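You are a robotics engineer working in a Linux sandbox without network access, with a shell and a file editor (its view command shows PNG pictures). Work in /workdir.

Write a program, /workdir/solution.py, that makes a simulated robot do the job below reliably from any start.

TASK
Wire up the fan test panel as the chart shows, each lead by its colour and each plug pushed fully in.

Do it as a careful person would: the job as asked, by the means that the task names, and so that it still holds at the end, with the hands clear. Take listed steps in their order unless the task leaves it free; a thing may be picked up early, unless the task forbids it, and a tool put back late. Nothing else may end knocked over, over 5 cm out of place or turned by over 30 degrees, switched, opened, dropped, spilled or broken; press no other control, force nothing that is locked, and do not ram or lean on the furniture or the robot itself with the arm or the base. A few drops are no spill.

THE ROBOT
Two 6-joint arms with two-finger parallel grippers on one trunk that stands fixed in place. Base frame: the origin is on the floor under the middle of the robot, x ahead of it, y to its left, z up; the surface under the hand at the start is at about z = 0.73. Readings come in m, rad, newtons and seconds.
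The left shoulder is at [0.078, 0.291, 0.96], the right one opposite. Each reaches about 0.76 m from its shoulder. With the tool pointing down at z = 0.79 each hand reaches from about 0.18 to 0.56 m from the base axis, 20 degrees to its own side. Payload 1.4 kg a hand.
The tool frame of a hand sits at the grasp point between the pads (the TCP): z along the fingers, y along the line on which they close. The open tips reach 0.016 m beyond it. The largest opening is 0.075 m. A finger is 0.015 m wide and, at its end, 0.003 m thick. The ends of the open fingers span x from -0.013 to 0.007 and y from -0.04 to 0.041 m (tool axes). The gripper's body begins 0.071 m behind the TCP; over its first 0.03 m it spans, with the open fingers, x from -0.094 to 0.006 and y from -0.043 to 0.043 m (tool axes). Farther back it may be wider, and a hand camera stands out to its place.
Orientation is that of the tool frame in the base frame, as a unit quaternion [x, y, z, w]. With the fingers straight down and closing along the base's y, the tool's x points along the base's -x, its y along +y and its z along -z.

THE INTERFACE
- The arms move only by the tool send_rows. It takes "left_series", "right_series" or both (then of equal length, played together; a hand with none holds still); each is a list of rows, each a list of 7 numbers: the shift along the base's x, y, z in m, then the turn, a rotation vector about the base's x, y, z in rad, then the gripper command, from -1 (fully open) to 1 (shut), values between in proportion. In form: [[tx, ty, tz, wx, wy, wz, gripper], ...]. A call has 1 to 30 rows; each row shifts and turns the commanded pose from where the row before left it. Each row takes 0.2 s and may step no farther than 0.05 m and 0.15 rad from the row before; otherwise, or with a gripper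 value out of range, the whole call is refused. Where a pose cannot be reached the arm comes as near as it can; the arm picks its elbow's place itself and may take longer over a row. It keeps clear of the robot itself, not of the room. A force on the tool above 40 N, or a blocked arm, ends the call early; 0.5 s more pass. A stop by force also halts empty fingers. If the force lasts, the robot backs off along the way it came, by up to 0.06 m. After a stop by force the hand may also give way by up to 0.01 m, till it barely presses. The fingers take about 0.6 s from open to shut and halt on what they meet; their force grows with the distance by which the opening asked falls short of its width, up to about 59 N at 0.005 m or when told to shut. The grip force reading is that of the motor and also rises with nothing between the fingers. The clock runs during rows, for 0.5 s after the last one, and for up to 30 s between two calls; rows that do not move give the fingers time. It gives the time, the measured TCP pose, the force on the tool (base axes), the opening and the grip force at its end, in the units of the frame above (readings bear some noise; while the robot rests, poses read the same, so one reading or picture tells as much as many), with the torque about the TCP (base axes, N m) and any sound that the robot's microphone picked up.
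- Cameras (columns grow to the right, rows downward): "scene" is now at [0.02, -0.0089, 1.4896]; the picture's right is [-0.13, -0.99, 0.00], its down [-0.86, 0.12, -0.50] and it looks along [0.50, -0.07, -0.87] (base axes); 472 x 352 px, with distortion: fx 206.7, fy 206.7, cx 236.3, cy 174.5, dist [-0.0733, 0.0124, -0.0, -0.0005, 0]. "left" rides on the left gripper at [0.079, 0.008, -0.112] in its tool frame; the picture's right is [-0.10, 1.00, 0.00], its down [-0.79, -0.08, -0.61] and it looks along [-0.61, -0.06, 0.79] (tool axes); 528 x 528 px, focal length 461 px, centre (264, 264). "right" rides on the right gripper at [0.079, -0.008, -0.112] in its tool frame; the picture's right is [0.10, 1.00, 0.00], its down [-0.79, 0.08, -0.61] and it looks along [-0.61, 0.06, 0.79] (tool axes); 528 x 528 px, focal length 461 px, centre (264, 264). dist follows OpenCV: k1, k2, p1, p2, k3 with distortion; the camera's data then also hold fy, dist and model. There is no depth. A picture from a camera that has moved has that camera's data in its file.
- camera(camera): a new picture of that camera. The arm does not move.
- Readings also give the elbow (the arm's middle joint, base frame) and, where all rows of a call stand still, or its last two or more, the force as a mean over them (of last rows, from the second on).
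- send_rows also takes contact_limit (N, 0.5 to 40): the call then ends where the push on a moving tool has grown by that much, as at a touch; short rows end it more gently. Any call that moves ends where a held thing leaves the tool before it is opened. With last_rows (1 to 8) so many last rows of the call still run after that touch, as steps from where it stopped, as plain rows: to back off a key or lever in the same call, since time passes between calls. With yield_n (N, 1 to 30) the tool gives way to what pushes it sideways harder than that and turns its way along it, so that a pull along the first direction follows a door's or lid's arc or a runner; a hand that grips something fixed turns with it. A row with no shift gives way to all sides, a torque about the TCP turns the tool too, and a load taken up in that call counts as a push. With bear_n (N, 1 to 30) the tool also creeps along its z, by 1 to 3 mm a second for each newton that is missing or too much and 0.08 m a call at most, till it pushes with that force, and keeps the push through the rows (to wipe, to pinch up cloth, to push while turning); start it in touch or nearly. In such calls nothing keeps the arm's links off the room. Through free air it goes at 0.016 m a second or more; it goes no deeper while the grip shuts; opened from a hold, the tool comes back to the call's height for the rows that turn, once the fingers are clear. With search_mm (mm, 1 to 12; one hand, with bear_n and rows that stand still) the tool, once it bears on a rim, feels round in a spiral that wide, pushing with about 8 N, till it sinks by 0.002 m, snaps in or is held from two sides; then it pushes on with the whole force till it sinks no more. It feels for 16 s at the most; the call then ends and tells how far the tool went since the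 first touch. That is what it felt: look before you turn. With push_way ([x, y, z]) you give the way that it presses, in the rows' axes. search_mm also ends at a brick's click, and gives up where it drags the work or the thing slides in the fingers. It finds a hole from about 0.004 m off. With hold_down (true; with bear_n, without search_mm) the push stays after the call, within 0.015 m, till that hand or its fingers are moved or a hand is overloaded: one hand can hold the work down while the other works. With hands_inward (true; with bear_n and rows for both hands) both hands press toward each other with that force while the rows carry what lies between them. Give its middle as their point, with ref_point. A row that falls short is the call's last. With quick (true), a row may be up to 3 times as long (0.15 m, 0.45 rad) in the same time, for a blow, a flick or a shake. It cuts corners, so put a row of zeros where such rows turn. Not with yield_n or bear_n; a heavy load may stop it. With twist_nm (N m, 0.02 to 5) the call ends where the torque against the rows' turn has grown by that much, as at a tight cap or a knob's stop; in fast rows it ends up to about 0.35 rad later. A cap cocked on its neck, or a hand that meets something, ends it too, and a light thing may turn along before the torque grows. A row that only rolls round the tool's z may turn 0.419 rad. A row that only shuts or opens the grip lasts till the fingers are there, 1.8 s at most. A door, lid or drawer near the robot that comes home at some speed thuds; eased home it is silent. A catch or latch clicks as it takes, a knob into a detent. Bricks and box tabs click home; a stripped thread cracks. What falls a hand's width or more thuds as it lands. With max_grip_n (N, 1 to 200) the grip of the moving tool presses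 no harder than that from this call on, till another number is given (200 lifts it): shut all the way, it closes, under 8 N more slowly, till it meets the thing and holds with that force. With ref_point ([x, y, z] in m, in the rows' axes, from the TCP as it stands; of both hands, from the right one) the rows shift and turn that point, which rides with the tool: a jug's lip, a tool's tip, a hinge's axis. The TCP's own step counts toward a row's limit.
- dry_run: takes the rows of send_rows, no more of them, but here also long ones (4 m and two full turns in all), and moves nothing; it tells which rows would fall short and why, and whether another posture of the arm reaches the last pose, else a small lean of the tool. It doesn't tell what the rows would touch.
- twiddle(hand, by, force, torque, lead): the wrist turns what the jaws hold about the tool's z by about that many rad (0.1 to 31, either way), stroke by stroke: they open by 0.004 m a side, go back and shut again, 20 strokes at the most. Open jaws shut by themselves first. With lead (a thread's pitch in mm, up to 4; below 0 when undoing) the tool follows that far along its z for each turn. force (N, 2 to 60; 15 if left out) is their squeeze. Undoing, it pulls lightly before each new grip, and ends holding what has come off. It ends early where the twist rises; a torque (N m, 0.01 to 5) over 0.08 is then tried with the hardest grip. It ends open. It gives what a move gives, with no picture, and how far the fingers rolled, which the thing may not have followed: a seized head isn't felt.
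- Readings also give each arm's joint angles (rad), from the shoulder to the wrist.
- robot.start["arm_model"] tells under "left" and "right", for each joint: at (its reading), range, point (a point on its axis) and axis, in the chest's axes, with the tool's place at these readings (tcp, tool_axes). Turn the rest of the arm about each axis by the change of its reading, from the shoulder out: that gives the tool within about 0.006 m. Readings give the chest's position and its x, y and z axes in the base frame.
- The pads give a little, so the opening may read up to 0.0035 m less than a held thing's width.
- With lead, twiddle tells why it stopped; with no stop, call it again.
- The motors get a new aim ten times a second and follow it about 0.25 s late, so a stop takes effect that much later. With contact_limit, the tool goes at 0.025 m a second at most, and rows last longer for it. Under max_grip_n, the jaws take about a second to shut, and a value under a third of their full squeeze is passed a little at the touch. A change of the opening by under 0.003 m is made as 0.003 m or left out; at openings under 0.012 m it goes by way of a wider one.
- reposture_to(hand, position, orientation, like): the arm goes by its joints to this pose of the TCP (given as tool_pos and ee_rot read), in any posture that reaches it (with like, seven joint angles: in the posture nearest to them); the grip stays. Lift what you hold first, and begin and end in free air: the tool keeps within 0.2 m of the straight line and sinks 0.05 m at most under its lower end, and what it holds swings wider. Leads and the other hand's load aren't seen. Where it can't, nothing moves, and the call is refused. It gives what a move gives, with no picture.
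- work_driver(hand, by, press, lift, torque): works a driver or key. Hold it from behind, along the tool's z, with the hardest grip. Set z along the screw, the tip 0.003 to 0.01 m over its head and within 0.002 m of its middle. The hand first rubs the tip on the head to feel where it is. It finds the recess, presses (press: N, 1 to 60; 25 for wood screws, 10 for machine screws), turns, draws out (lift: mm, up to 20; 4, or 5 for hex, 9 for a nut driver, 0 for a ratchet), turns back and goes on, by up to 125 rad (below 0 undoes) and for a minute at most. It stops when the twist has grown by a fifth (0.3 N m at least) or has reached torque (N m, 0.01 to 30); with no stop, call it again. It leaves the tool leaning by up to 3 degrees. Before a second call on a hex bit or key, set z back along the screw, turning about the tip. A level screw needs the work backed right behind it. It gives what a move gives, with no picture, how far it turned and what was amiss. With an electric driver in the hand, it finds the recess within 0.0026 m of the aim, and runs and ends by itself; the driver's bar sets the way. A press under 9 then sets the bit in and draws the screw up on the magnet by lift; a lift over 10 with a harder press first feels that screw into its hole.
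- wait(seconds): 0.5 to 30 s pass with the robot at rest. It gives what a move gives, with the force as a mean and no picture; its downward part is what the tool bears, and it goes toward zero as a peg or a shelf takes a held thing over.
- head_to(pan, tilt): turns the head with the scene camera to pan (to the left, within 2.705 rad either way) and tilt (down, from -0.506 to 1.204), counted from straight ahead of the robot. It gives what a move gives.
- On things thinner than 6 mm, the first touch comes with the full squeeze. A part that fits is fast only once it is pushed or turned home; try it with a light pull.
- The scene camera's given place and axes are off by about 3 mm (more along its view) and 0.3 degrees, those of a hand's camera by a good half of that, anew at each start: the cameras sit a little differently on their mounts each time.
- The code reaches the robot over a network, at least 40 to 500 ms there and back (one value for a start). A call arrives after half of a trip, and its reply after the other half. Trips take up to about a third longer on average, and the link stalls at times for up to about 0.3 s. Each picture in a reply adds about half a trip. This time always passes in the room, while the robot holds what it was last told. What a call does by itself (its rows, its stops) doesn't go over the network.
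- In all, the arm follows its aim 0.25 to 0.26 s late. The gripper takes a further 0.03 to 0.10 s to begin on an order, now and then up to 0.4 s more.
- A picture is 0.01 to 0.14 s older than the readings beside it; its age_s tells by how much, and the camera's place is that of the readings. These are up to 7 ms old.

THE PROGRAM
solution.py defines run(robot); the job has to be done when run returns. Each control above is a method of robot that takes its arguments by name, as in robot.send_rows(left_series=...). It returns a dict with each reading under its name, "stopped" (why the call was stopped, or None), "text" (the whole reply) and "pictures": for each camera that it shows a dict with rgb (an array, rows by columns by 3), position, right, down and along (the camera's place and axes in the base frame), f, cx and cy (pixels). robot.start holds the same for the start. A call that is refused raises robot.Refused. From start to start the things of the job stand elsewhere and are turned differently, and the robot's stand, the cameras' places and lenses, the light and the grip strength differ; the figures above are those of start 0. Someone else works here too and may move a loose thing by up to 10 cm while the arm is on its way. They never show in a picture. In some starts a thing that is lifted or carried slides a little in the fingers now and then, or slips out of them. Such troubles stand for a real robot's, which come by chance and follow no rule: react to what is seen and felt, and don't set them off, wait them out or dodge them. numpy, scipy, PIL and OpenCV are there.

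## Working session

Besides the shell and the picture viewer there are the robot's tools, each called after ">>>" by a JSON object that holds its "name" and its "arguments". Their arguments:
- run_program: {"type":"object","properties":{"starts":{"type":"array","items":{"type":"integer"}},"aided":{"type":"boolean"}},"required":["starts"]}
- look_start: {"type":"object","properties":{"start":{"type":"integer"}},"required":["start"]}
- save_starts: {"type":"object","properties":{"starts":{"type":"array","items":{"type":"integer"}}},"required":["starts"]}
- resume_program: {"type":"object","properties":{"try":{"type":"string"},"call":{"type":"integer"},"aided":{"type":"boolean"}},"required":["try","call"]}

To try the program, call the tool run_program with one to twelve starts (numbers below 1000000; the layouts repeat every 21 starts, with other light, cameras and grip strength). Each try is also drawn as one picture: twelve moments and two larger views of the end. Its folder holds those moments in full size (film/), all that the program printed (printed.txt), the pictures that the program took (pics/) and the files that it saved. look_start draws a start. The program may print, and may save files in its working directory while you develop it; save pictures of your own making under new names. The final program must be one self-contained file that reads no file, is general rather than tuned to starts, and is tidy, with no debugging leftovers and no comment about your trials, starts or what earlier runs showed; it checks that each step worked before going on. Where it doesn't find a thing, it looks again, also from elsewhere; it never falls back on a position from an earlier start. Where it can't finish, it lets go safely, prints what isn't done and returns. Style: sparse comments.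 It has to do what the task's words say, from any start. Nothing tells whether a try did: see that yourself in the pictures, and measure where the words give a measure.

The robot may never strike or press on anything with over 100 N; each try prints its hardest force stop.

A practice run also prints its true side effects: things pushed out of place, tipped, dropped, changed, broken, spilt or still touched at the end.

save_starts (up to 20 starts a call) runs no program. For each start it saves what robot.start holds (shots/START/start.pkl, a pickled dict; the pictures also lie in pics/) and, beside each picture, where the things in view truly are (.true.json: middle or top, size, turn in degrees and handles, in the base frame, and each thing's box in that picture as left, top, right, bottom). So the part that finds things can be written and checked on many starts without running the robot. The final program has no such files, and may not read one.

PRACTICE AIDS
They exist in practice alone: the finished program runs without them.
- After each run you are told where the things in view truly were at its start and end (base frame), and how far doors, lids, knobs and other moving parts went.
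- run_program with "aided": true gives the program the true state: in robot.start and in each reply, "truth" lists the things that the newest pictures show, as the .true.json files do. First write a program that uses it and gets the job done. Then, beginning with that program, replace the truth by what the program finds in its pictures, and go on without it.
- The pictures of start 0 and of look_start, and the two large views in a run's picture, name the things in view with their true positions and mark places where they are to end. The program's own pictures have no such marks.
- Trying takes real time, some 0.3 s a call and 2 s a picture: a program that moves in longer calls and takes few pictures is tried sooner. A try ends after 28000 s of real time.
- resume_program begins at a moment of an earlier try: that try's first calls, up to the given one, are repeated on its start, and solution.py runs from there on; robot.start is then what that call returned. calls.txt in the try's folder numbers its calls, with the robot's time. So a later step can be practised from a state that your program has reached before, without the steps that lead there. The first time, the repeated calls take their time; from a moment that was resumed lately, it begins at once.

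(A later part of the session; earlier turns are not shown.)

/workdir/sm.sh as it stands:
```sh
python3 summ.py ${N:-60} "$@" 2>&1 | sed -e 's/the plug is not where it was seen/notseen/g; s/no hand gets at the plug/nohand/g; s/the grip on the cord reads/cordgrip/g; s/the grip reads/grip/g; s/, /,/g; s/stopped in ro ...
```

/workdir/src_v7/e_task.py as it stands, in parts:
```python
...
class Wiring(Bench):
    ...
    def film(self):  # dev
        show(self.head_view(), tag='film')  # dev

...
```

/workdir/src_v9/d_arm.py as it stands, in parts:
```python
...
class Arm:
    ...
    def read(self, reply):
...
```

>>> {"name": "run_program", "arguments": {"starts": [420,421,422,423,424,425,426,427,428,429,430,431]}}

```text
start 420: the program ran to its end; ended at 1427 s after 825 calls; force stops 5, the hardest at 40 N; side effects: none; picture: runs/033_start420/film.png
truly, at the start (base frame, m): yellow test lead middle [0.463, 0.369, 0.733]; yellow test plug middle [0.562, 0.457, 0.736], turned -59.0 degrees; yellow test plug middle [0.597, 0.399, 0.736], turned -59.0 degrees; red test lead middle [0.346, 0.304, 0.734]; red test plug middle [0.471, 0.32, 0.738], turned 105.0 degrees; red test plug middle [0.464, 0.263, 0.736], turned 65.0 degrees; green test lead middle [0.36, 0.2, 0.733]; green test plug middle [0.493, 0.172, 0.736], turned -112.0 degrees; green test plug middle [0.467, 0.123, 0.736], turned -112.0 degrees; black test lead middle [0.347, 0.0, 0.733]; black test plug middle [0.476, 0.041, 0.736], turned -87.0 degrees; black test plug middle [0.479, -0.027, 0.736], turned -87.0 degrees; white test lead middle [0.299, -0.183, 0.734]; white test plug middle [0.421, -0.092, 0.736], turned -62.0 degrees; white test plug middle [0.408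, -0.162, 0.737], turned -56.0 degrees; blue test lead middle [0.265, -0.274, 0.734]
truly, at the end (base frame, m): yellow test lead middle [0.463, 0.021, 0.763]; yellow test plug middle [0.536, 0.115, 0.772], turned 90.0 degrees; yellow test plug middle [0.536, -0.075, 0.772], turned -83.0 degrees; red test lead middle [0.428, 0.225, 0.754]; red test plug middle [0.536, 0.305, 0.772], turned 90.0 degrees; red test plug middle [0.536, 0.195, 0.772], turned 90.0 degrees; green test lead middle [0.449, 0.018, 0.758]; green test plug middle [0.535, 0.075, 0.772], turned -90.0 degrees; green test plug middle [0.536, -0.114, 0.772], turned -91.0 degrees; black test lead middle [0.41, -0.241, 0.76]; black test plug middle [0.536, -0.195, 0.772], turned -90.0 degrees; black test plug middle [0.536, -0.305, 0.772], turned -91.0 degrees; white test lead middle [0.447, 0.065, 0.769]; white test plug middle [0.536, 0.155, 0.772], turned -90.0 degrees; white test plug middle [0.536, -0.035, 0.772], turned -90.0 degrees; blue test lead middle [0.453, 0.122, 0.768]
All leads are wired.

start 421: the program ran to its end; ended at 982 s after 527 calls; force stops 0; side effects: none; picture: runs/033_start421/film.png
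truly, at the start (base frame, m): yellow test lead middle [0.35, 0.335, 0.733]; yellow test plug middle [0.465, 0.404, 0.736], turned -73.0 degrees; yellow test plug middle [0.484, 0.339, 0.736], turned -73.0 degrees; red test lead middle [0.303, 0.226, 0.733]; red test plug middle [0.433, 0.264, 0.736], turned -88.0 degrees; red test plug middle [0.435, 0.196, 0.736], turned -88.0 degrees; green test lead middle [0.32, 0.12, 0.733]; green test plug middle [0.449, 0.16, 0.736], turned -87.0 degrees; green test plug middle [0.452, 0.092, 0.736], turned -87.0 degrees; black test lead middle [0.263, -0.152, 0.735]; black test plug middle [0.388, -0.104, 0.736], turned -82.0 degrees; black test plug middle [0.397, -0.171, 0.737], turned -83.0 degrees; white test lead middle [0.284, -0.173, 0.735]; white test plug middle [0.416, -0.138, 0.736], turned -89.0 degrees; white test plug middle [0.413, -0.207, 0.737], turned -92.0 degrees; blue test lead middle [0.304, -0.221, 0.734]
truly, at the end (base frame, m): yellow test lead middle [0.364, -0.031, 0.752]; yellow test plug middle [0.486, 0.065, 0.772], turned -90.0 degrees; yellow test plug middle [0.486, -0.125, 0.772], turned -90.0 degrees; red test lead middle [0.359, 0.201, 0.749]; red test plug middle [0.486, 0.255, 0.772], turned -90.0 degrees; red test plug middle [0.486, 0.145, 0.772], turned -90.0 degrees; green test lead middle [0.364, -0.067, 0.749]; green test plug middle [0.486, 0.025, 0.772], turned -90.0 degrees; green test plug middle [0.486, -0.165, 0.772], turned -91.0 degrees; black test lead middle [0.411, -0.232, 0.751]; black test plug middle [0.486, -0.244, 0.772], turned -91.0 degrees; black test plug middle [0.486, -0.355, 0.772], turned -90.0 degrees; white test lead middle [0.432, -0.057, 0.755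]; white test plug middle [0.486, 0.105, 0.772], turned -90.0 degrees; white test plug middle [0.486, -0.085, 0.772], turned -89.0 degrees; blue test lead middle [0.412, 0.093, 0.761]
All leads are wired.

start 422: the program ran to its end; ended at 1047 s after 637 calls; force stops 8, the hardest at 40 N; side effects: none; picture: runs/033_start422/film.png
truly, at the start (base frame, m): yellow test lead middle [0.346, 0.46, 0.733]; yellow test plug middle [0.48, 0.452, 0.736], turned -108.0 degrees; yellow test plug middle [0.46, 0.387, 0.736], turned -108.0 degrees; red test lead middle [0.316, 0.264, 0.733]; red test plug middle [0.449, 0.288, 0.736], turned -94.0 degrees; red test plug middle [0.444, 0.22, 0.736], turned -94.0 degrees; green test lead middle [0.266, 0.125, 0.734]; green test plug middle [0.401, 0.137, 0.736], turned -100.0 degrees; green test plug middle [0.39, 0.07, 0.736], turned -102.0 degrees; black test lead middle [0.347, 0.082, 0.733]; black test plug middle [0.482, 0.069, 0.736], turned -110.0 degrees; black test plug middle [0.458, 0.006, 0.736], turned -110.0 degrees; white test lead middle [0.35, -0.074, 0.733]; white test plug middle [0.479, -0.033, 0.736], turned -87.0 degrees; white test plug middle [0.482, -0.101, 0.736], turned -87.0 degrees; blue test lead middle [0.3, -0.278, 0.733]
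truly, at the end (base frame, m): yellow test lead middle [0.431, 0.014, 0.759]; yellow test plug middle [0.536, 0.115, 0.772], turned -90.0 degrees; yellow test plug middle [0.536, -0.075, 0.772], turned 90.0 degrees; red test lead middle [0.409, 0.253, 0.75]; red test plug middle [0.536, 0.305, 0.772], turned -90.0 degrees; red test plug middle [0.536, 0.195, 0.772], turned -90.0 degrees; green test lead middle [0.486, 0.023, 0.765]; green test plug middle [0.536, 0.075, 0.772], turned -89.0 degrees; green test plug middle [0.536, -0.115, 0.772], turned -91.0 degrees; black test lead middle [0.416, -0.226, 0.754]; black test plug middle [0.536, -0.195, 0.772], turned -90.0 degrees; black test plug middle [0.536, -0.305, 0.772], turned -90.0 degrees; white test lead middle [0.415, 0.066, 0.749]; white test plug middle [0.536, 0.155, 0.772], turned -90.0 degrees; white test plug middle [0.536, -0.035, 0.772], turned -90.0 degrees; blue test lead middle [0.431, 0.129, 0.775]
All leads are wired.

start 423: the program ran to its end; ended at 891 s after 488 calls; force stops 8, the hardest at 40 N; side effects: none; picture: runs/033_start423/film.png
truly, at the start (base frame, m): yellow test lead middle [0.383, 0.489, 0.733]; yellow test plug middle [0.482, 0.547, 0.736], turned -52.0 degrees; yellow test plug middle [0.524, 0.494, 0.736], turned -52.0 degrees; red test lead middle [0.334, 0.416, 0.733]; red test plug middle [0.468, 0.433, 0.736], turned -97.0 degrees; red test plug middle [0.459, 0.366, 0.736], turned -97.0 degrees; green test lead middle [0.312, 0.274, 0.733]; green test plug middle [0.446, 0.288, 0.736], turned -99.0 degrees; green test plug middle [0.436, 0.221, 0.736], turned -99.0 degrees; black test lead middle [0.365, 0.157, 0.733];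 black test plug middle [0.5, 0.167, 0.736], turned -100.0 degrees; black test plug middle [0.488, 0.1, 0.736], turned -100.0 degrees; white test lead middle [0.304, -0.026, 0.733]; white test plug middle [0.42, 0.042, 0.736], turned -74.0 degrees; white test plug middle [0.439, -0.023, 0.736], turned -74.0 degrees; blue test lead middle [0.294, -0.182, 0.735]
truly, at the end (base frame, m): yellow test lead middle [0.438, 0.172, 0.76]; yellow test plug middle [0.536, 0.265, 0.772], turned -89.0 degrees; yellow test plug middle [0.536, 0.075, 0.772], turned 90.0 degrees; red test lead middle [0.409, 0.403, 0.749]; red test plug middle [0.536, 0.455, 0.772], turned -90.0 degrees; red test plug middle [0.536, 0.345, 0.772], turned -91.0 degrees; green test lead middle [0.421, 0.151, 0.75]; green test plug middle [0.536, 0.225, 0.772], turned -90.0 degrees; green test plug middle [0.536, 0.035, 0.772], turned -91.0 degrees; black test lead middle [0.413, -0.071, 0.752]; black test plug middle [0.536, -0.045, 0.772], turned -90.0 degrees; black test plug middle [0.536, -0.155, 0.772], turned -90.0 degrees; white test lead middle [0.451, 0.188, 0.754]; white test plug middle [0.536, 0.305, 0.772], turned -90.0 degrees; white test plug middle [0.536, 0.115, 0.772], turned -90.0 degrees; blue test lead middle [0.427, 0.279, 0.755]
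All leads are wired.

start 424: the program ran to its end; ended at 806 s after 577 calls; force stops 4, the hardest at 40 N; side effects: none; picture: runs/033_start424/film.png
truly, at the start (base frame, m): yellow test lead middle [0.266, 0.446, 0.734]; yellow test plug middle [0.401, 0.449, 0.736], turned -102.0 degrees; yellow test plug middle [0.384, 0.38, 0.736], turned -103.0 degrees; red test lead middle [0.336, 0.348, 0.733]; red test plug middle [0.463, 0.309, 0.736], turned -123.0 degrees; red test plug middle [0.431, 0.248, 0.736], turned -123.0 degrees; green test lead middle [0.343, 0.19, 0.733]; green test plug middle [0.478, 0.193, 0.736], turned -103.0 degrees; green test plug middle [0.462, 0.127, 0.736], turned -103.0 degrees; black test lead middle [0.339, 0.081, 0.733]; black test plug middle [0.473, 0.063, 0.736], turned -112.0 degrees; black test plug middle [0.447, 0.0, 0.736], turned -112.0 degrees; white test lead middle [0.314, -0.094, 0.734]; white test plug middle [0.433, -0.046, 0.736], turned -85.0 degrees; white test plug middle [0.453, -0.106, 0.737], turned -86.0 degrees; blue test lead middle [0.328, -0.132, 0.733]
truly, at the end (base frame, m): yellow test lead middle [0.449, 0.041, 0.763]; yellow test plug middle [0.536, 0.165, 0.772], turned -89.0 degrees; yellow test plug middle [0.536, -0.025, 0.772], turned 89.0 degrees; red test lead middle [0.409, 0.298, 0.751]; red test plug middle [0.536, 0.355, 0.772], turned -90.0 degrees; red test plug middle [0.536, 0.245, 0.772], turned -90.0 degrees; green test lead middle [0.42, 0.052, 0.749]; green test plug middle [0.536, 0.125, 0.772], turned -90.0 degrees; green test plug middle [0.536, -0.065, 0.772], turned -91.0 degrees; black test lead middle [0.41, -0.198, 0.748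]; black test plug middle [0.536, -0.145, 0.772], turned -90.0 degrees; black test plug middle [0.536, -0.255, 0.772], turned -90.0 degrees; white test lead middle [0.437, 0.084, 0.752]; white test plug middle [0.536, 0.205, 0.772], turned -90.0 degrees; white test plug middle [0.536, 0.015, 0.772], turned -90.0 degrees; blue test lead middle [0.458, 0.193, 0.766]
All leads are wired.

start 425: the program ran to its end; ended at 960 s after 641 calls; force stops 0; side effects: none; picture: runs/033_start425/film.png
truly, at the start (base frame, m): yellow test lead middle [0.259, 0.522, 0.733]; yellow test plug middle [0.393, 0.536, 0.736], turned -98.0 degrees; yellow test plug middle [0.383, 0.469, 0.736], turned -98.0 degrees; red test lead middle [0.238, 0.308, 0.732]; red test plug middle [0.372, 0.33, 0.736], turned -95.0 degrees; red test plug middle [0.363, 0.263, 0.736], turned -95.0 degrees; green test lead middle [0.346, 0.338, 0.733]; green test plug middle [0.476, 0.372, 0.736], turned -90.0 degrees; green test plug middle [0.477, 0.304, 0.736], turned -90.0 degrees; black test lead middle [0.337, 0.198, 0.733]; black test plug middle [0.47, 0.219, 0.736], turned -96.0 degrees; black test plug middle [0.464, 0.151, 0.736], turned -96.0 degrees; white test lead middle [0.339, -0.019, 0.733]; white test plug middle [0.433, 0.082, 0.736], turned -55.0 degrees; white test plug middle [0.463, 0.02, 0.736], turned -56.0 degrees; blue test lead middle [0.292, -0.109, 0.734]
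truly, at the end (base frame, m): yellow test lead middle [0.467, 0.159, 0.768]; yellow test plug middle [0.536, 0.265, 0.772], turned -90.0 degrees; yellow test plug middle [0.536, 0.075, 0.772], turned 89.0 degrees; red test lead middle [0.432, 0.344, 0.752]; red test plug middle [0.536, 0.455, 0.772], turned -89.0 degrees; red test plug middle [0.536, 0.345, 0.772], turned -89.0 degrees; green test lead middle [0.431, 0.164, 0.752]; green test plug middle [0.536, 0.225, 0.772], turned -90.0 degrees; green test plug middle [0.536, 0.035, 0.772], turned -91.0 degrees; black test lead middle [0.42, -0.104, 0.758]; black test plug middle [0.536, -0.045, 0.772], turned -89.0 degrees; black test plug middle [0.536, -0.155, 0.772], turned 44.0 degrees; white test lead middle [0.474, 0.145, 0.751]; white test plug middle [0.536, 0.305, 0.772], turned -90.0 degrees; white test plug middle [0.536, 0.115, 0.772], turned -90.0 degrees; blue test lead middle [0.424, 0.285, 0.752]
All leads are wired.

start 426: the program ran to its end; ended at 675 s after 416 calls; force stops 0; side effects: none; picture: runs/033_start426/film.png
truly, at the start (base frame, m): yellow test lead middle [0.388, 0.541, 0.733]; yellow test plug middle [0.516, 0.499, 0.736], turned -123.0 degrees; yellow test plug middle [0.479, 0.442, 0.736], turned -123.0 degrees; red test lead middle [0.271, 0.214, 0.733]; red test plug middle [0.367, 0.308, 0.736], turned -60.0 degrees; red test plug middle [0.401, 0.249, 0.736], turned -60.0 degrees; green test lead middle [0.368, 0.161, 0.733]; green test plug middle [0.479, 0.238, 0.736], turned -70.0 degrees; green test plug middle [0.502, 0.175, 0.736], turned -70.0 degrees; black test lead middle [0.336, 0.057, 0.733]; black test plug middle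 [0.488, 0.082, 0.736], turned -83.0 degrees; black test plug middle [0.44, 0.013, 0.736], turned -91.0 degrees; white test lead middle [0.341, -0.057, 0.733]; white test plug middle [0.471, -0.021, 0.736], turned -85.0 degrees; white test plug middle [0.472, -0.087, 0.736], turned -91.0 degrees; blue test lead middle [0.304, -0.097, 0.734]
truly, at the end (base frame, m): yellow test lead middle [0.435, 0.064, 0.764]; yellow test plug middle [0.536, 0.165, 0.772], turned -90.0 degrees; yellow test plug middle [0.536, -0.025, 0.772], turned 90.0 degrees; red test lead middle [0.409, 0.301, 0.75]; red test plug middle [0.536, 0.355, 0.772], turned -90.0 degrees; red test plug middle [0.536, 0.245, 0.772], turned -90.0 degrees; green test lead middle [0.417, 0.051, 0.752]; green test plug middle [0.536, 0.125, 0.772], turned -90.0 degrees; green test plug middle [0.536, -0.065, 0.772], turned -91.0 degrees; black test lead middle [0.409, -0.199, 0.749]; black test plug middle [0.536, -0.145, 0.772], turned -90.0 degrees; black test plug middle [0.536, -0.255, 0.772], turned -90.0 degrees; white test lead middle [0.417, 0.093, 0.748]; white test plug middle [0.536, 0.205, 0.772], turned -90.0 degrees; white test plug middle [0.536, 0.015, 0.772], turned -90.0 degrees; blue test lead middle [0.464, 0.19, 0.761]
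All leads are wired.

start 427: the program ran to its end; ended at 749 s after 482 calls; force stops 1, the hardest at 40 N; side effects: none; picture: runs/033_start427/film.png
truly, at the start (base frame, m): yellow test lead middle [0.313, 0.553, 0.733]; yellow test plug middle [0.435, 0.496, 0.736], turned -100.0 degrees; red test lead middle [0.262, 0.395, 0.733]; red test plug middle [0.394, 0.432, 0.736], turned -86.0 degrees; red test plug middle [0.391, 0.375, 0.736], turned -86.0 degrees; green test lead middle [0.354, 0.33, 0.733]; green test plug middle [0.483, 0.29, 0.736], turned -121.0 degrees; green test plug middle [0.447, 0.232, 0.736], turned -122.0 degrees; black test lead middle [0.333, 0.068, 0.733]; black test plug middle [0.466, 0.093, 0.736], turned -94.0 degrees; black test plug middle [0.461, 0.025, 0.736], turned -94.0 degrees; white test lead middle [0.336, 0.027, 0.734]; white test plug middle [0.466, 0.062, 0.736], turned -90.0 degrees; white test plug middle [0.466, -0.006, 0.736], turned -90.0 degrees; blue test lead middle [0.305, -0.073, 0.733]; blue test plug middle [0.436, -0.04, 0.736], turned -90.0 degrees
truly, at the end (base frame, m): yellow test lead middle [0.436, 0.168, 0.766]; yellow test plug middle [0.536, 0.265, 0.772], turned -89.0 degrees; yellow test plug middle [0.536, 0.075, 0.772], turned 90.0 degrees; red test lead middle [0.409, 0.401, 0.75]; red test plug middle [0.536, 0.455, 0.772], turned -90.0 degrees; red test plug middle [0.536, 0.345, 0.772], turned -90.0 degrees; green test lead middle [0.439, 0.149, 0.76]; green test plug middle [0.536, 0.225, 0.772], turned 90.0 degrees; green test plug middle [0.536, 0.035, 0.772], turned -90.0 degrees; black test lead middle [0.409, -0.099, 0.75]; black test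 plug middle [0.536, -0.045, 0.772], turned -90.0 degrees; black test plug middle [0.536, -0.155, 0.772], turned -90.0 degrees; white test lead middle [0.415, 0.218, 0.749]; white test plug middle [0.536, 0.305, 0.772], turned -90.0 degrees; white test plug middle [0.536, 0.115, 0.772], turned -90.0 degrees; blue test lead middle [0.462, 0.287, 0.766]
All leads are wired.

start 428: the program ran to its end; ended at 734 s after 483 calls; force stops 0; side effects: none; picture: runs/033_start428/film.png
truly, at the start (base frame, m): yellow test lead middle [0.33, 0.394, 0.734]; yellow test plug middle [0.439, 0.475, 0.736], turned -67.0 degrees; yellow test plug middle [0.462, 0.415, 0.736], turned -67.0 degrees; red test lead middle [0.321, 0.335, 0.734]; red test plug middle [0.455, 0.316, 0.736], turned -109.0 degrees; red test plug middle [0.428, 0.255, 0.736], turned -114.0 degrees; green test lead middle [0.247, 0.116, 0.733]; green test plug middle [0.382, 0.114, 0.736], turned -106.0 degrees; green test plug middle [0.363, 0.048, 0.737], turned -106.0 degrees; black test lead middle [0.358, 0.039, 0.733]; black test plug middle [0.472, 0.111, 0.736], turned -72.0 degrees; black test plug middle [0.493, 0.046, 0.736], turned -72.0 degrees; white test lead middle [0.356, -0.097, 0.733]; white test plug middle [0.479, -0.042, 0.736], turned -80.0 degrees; white test plug middle [0.49, -0.109, 0.736], turned -80.0 degrees; blue test lead middle [0.286, -0.253, 0.733]
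truly, at the end (base frame, m): yellow test lead middle [0.443, 0.091, 0.758]; yellow test plug middle [0.536, 0.165, 0.772], turned -90.0 degrees; yellow test plug middle [0.536, -0.025, 0.772], turned 89.0 degrees; red test lead middle [0.448, 0.231, 0.755]; red test plug middle [0.536, 0.355, 0.772], turned -89.0 degrees; red test plug middle [0.536, 0.245, 0.772], turned -90.0 degrees; green test lead middle [0.424, 0.001, 0.751]; green test plug middle [0.536, 0.125, 0.772], turned -89.0 degrees; green test plug middle [0.536, -0.065, 0.772], turned -90.0 degrees; black test lead middle [0.422, -0.158, 0.751]; black test plug middle [0.536, -0.145, 0.772], turned -91.0 degrees; black test plug middle [0.536, -0.255, 0.772], turned -91.0 degrees; white test lead middle [0.422, 0.089, 0.748]; white test plug middle [0.536, 0.205, 0.772], turned -90.0 degrees; white test plug middle [0.536, 0.015, 0.772], turned -90.0 degrees; blue test lead middle [0.43, 0.183, 0.766]
All leads are wired.

start 429: the program ran to its end; ended at 767 s after 463 calls; force stops 1, the hardest at 40 N; side effects: none; picture: runs/033_start429/film.png
truly, at the start (base frame, m): yellow test lead middle [0.278, 0.407, 0.734]; yellow test plug middle [0.407, 0.433, 0.736], turned -90.0 degrees; yellow test plug middle [0.41, 0.377, 0.736], turned -91.0 degrees; red test lead middle [0.304, 0.317, 0.734]; red test plug middle [0.443, 0.31, 0.736], turned -104.0 degrees; red test plug middle [0.416, 0.251, 0.736], turned -105.0 degrees; green test lead middle [0.269, 0.238, 0.734]; green test plug middle [0.389, 0.188, 0.736], turned -128.0 degrees; green test plug middle [0.36, 0.135, 0.736], turned -125.0 degrees; black test lead middle [0.27, 0.07, 0.733]; black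 test plug middle [0.404, 0.067, 0.736], turned -106.0 degrees; black test plug middle [0.386, 0.002, 0.736], turned -106.0 degrees; white test lead middle [0.311, -0.052, 0.733]; white test plug middle [0.446, -0.054, 0.736], turned -105.0 degrees; white test plug middle [0.428, -0.119, 0.736], turned -105.0 degrees; blue test lead middle [0.308, -0.215, 0.733]
truly, at the end (base frame, m): yellow test lead middle [0.395, 0.059, 0.756]; yellow test plug middle [0.486, 0.165, 0.772], turned -89.0 degrees; yellow test plug middle [0.486, -0.025, 0.772], turned -90.0 degrees; red test lead middle [0.394, 0.236, 0.752]; red test plug middle [0.486, 0.355, 0.772], turned -89.0 degrees; red test plug middle [0.486, 0.245, 0.772], turned -90.0 degrees; green test lead middle [0.372, 0.054, 0.749]; green test plug middle [0.486, 0.125, 0.772], turned -90.0 degrees; green test plug middle [0.486, -0.065, 0.772], turned -90.0 degrees; black test lead middle [0.36, -0.197, 0.747]; black test plug middle [0.486, -0.145, 0.772], turned -90.0 degrees; black test plug middle [0.486, -0.255, 0.772], turned -90.0 degrees; white test lead middle [0.365, 0.103, 0.748]; white test plug middle [0.486, 0.205, 0.772], turned -90.0 degrees; white test plug middle [0.486, 0.015, 0.772], turned -90.0 degrees; blue test lead middle [0.405, 0.19, 0.764]
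All leads are wired.

start 430: the program ran to its end; ended at 980 s after 659 calls; force stops 0; side effects: none; picture: runs/033_start430/film.png
truly, at the start (base frame, m): yellow test lead middle [0.308, 0.44, 0.733]; yellow test plug middle [0.443, 0.441, 0.736], turned -104.0 degrees; yellow test plug middle [0.426, 0.375, 0.736], turned -104.0 degrees; red test lead middle [0.317, 0.209, 0.733]; red test plug middle [0.403, 0.313, 0.736], turned -54.0 degrees; red test plug middle [0.442, 0.258, 0.736], turned -54.0 degrees; green test lead middle [0.292, 0.136, 0.734]; green test plug middle [0.419, 0.183, 0.737], turned -82.0 degrees; green test plug middle [0.426, 0.116, 0.736], turned -85.0 degrees; black test lead middle [0.275, -0.049, 0.734]; black test plug middle [0.385, -0.001, 0.736], turned -93.0 degrees; black test plug middle [0.423, -0.071, 0.736], turned -86.0 degrees; white test lead middle [0.254, -0.065, 0.733]; white test plug middle [0.386, -0.037, 0.736], turned -92.0 degrees; white test plug middle [0.383, -0.105, 0.736], turned -92.0 degrees; blue test lead middle [0.275, -0.162, 0.733]
truly, at the end (base frame, m): yellow test lead middle [0.37, 0.052, 0.755]; yellow test plug middle [0.486, 0.165, 0.772], turned -90.0 degrees; yellow test plug middle [0.486, -0.025, 0.772], turned -90.0 degrees; red test lead middle [0.381, 0.249, 0.75]; red test plug middle [0.486, 0.355, 0.772], turned -90.0 degrees; red test plug middle [0.486, 0.245, 0.772], turned -90.0 degrees; green test lead middle [0.364, 0.034, 0.75]; green test plug middle [0.486, 0.125, 0.772], turned -90.0 degrees; green test plug middle [0.486, -0.065, 0.772], turned -90.0 degrees; black test lead middle [0.412, -0.134, 0.756]; black test plug middle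 [0.486, -0.145, 0.772], turned 90.0 degrees; black test plug middle [0.486, -0.255, 0.772], turned 89.0 degrees; white test lead middle [0.396, 0.06, 0.748]; white test plug middle [0.486, 0.205, 0.772], turned -90.0 degrees; white test plug middle [0.486, 0.015, 0.772], turned -90.0 degrees; blue test lead middle [0.406, 0.185, 0.758]
All leads are wired.

start 431: the program ran to its end; ended at 658 s after 436 calls; force stops 0; side effects: none; picture: runs/033_start431/film.png
truly, at the start (base frame, m): yellow test lead middle [0.329, 0.505, 0.734]; yellow test plug middle [0.461, 0.529, 0.736], turned -69.0 degrees; red test lead middle [0.292, 0.405, 0.734]; red test plug middle [0.422, 0.425, 0.736], turned -98.0 degrees; red test plug middle [0.421, 0.357, 0.736], turned -95.0 degrees; green test lead middle [0.261, 0.164, 0.733]; green test plug middle [0.378, 0.23, 0.736], turned -75.0 degrees; green test plug middle [0.396, 0.164, 0.736], turned -75.0 degrees; black test lead middle [0.364, 0.163, 0.733]; black test plug middle [0.475, 0.24, 0.736], turned -70.0 degrees; black test plug middle [0.498, 0.176, 0.736], turned -70.0 degrees; white test lead middle [0.296, 0.027, 0.733]; white test plug middle [0.419, 0.084, 0.736], turned -80.0 degrees; white test plug middle [0.431, 0.017, 0.736], turned -80.0 degrees; blue test lead middle [0.278, -0.074, 0.733]; blue test plug middle [0.412, -0.063, 0.736], turned -100.0 degrees
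truly, at the end (base frame, m): yellow test lead middle [0.447, 0.189, 0.757]; yellow test plug middle [0.536, 0.265, 0.772], turned -90.0 degrees; yellow test plug middle [0.536, 0.075, 0.772], turned 88.0 degrees; red test lead middle [0.457, 0.326, 0.754]; red test plug middle [0.536, 0.455, 0.772], turned -89.0 degrees; red test plug middle [0.536, 0.345, 0.772], turned -90.0 degrees; green test lead middle [0.453, 0.105, 0.753]; green test plug middle [0.536, 0.225, 0.772], turned -89.0 degrees; green test plug middle [0.536, 0.035, 0.772], turned -91.0 degrees; black test lead middle [0.446, -0.045, 0.753]; black test plug middle [0.536, -0.045, 0.772], turned -90.0 degrees; black test plug middle [0.536, -0.155, 0.772], turned -91.0 degrees; white test lead middle [0.421, 0.188, 0.747]; white test plug middle [0.536, 0.305, 0.772], turned -90.0 degrees; white test plug middle [0.536, 0.115, 0.772], turned -89.0 degrees; blue test lead middle [0.468, 0.316, 0.763]
All leads are wired.
```

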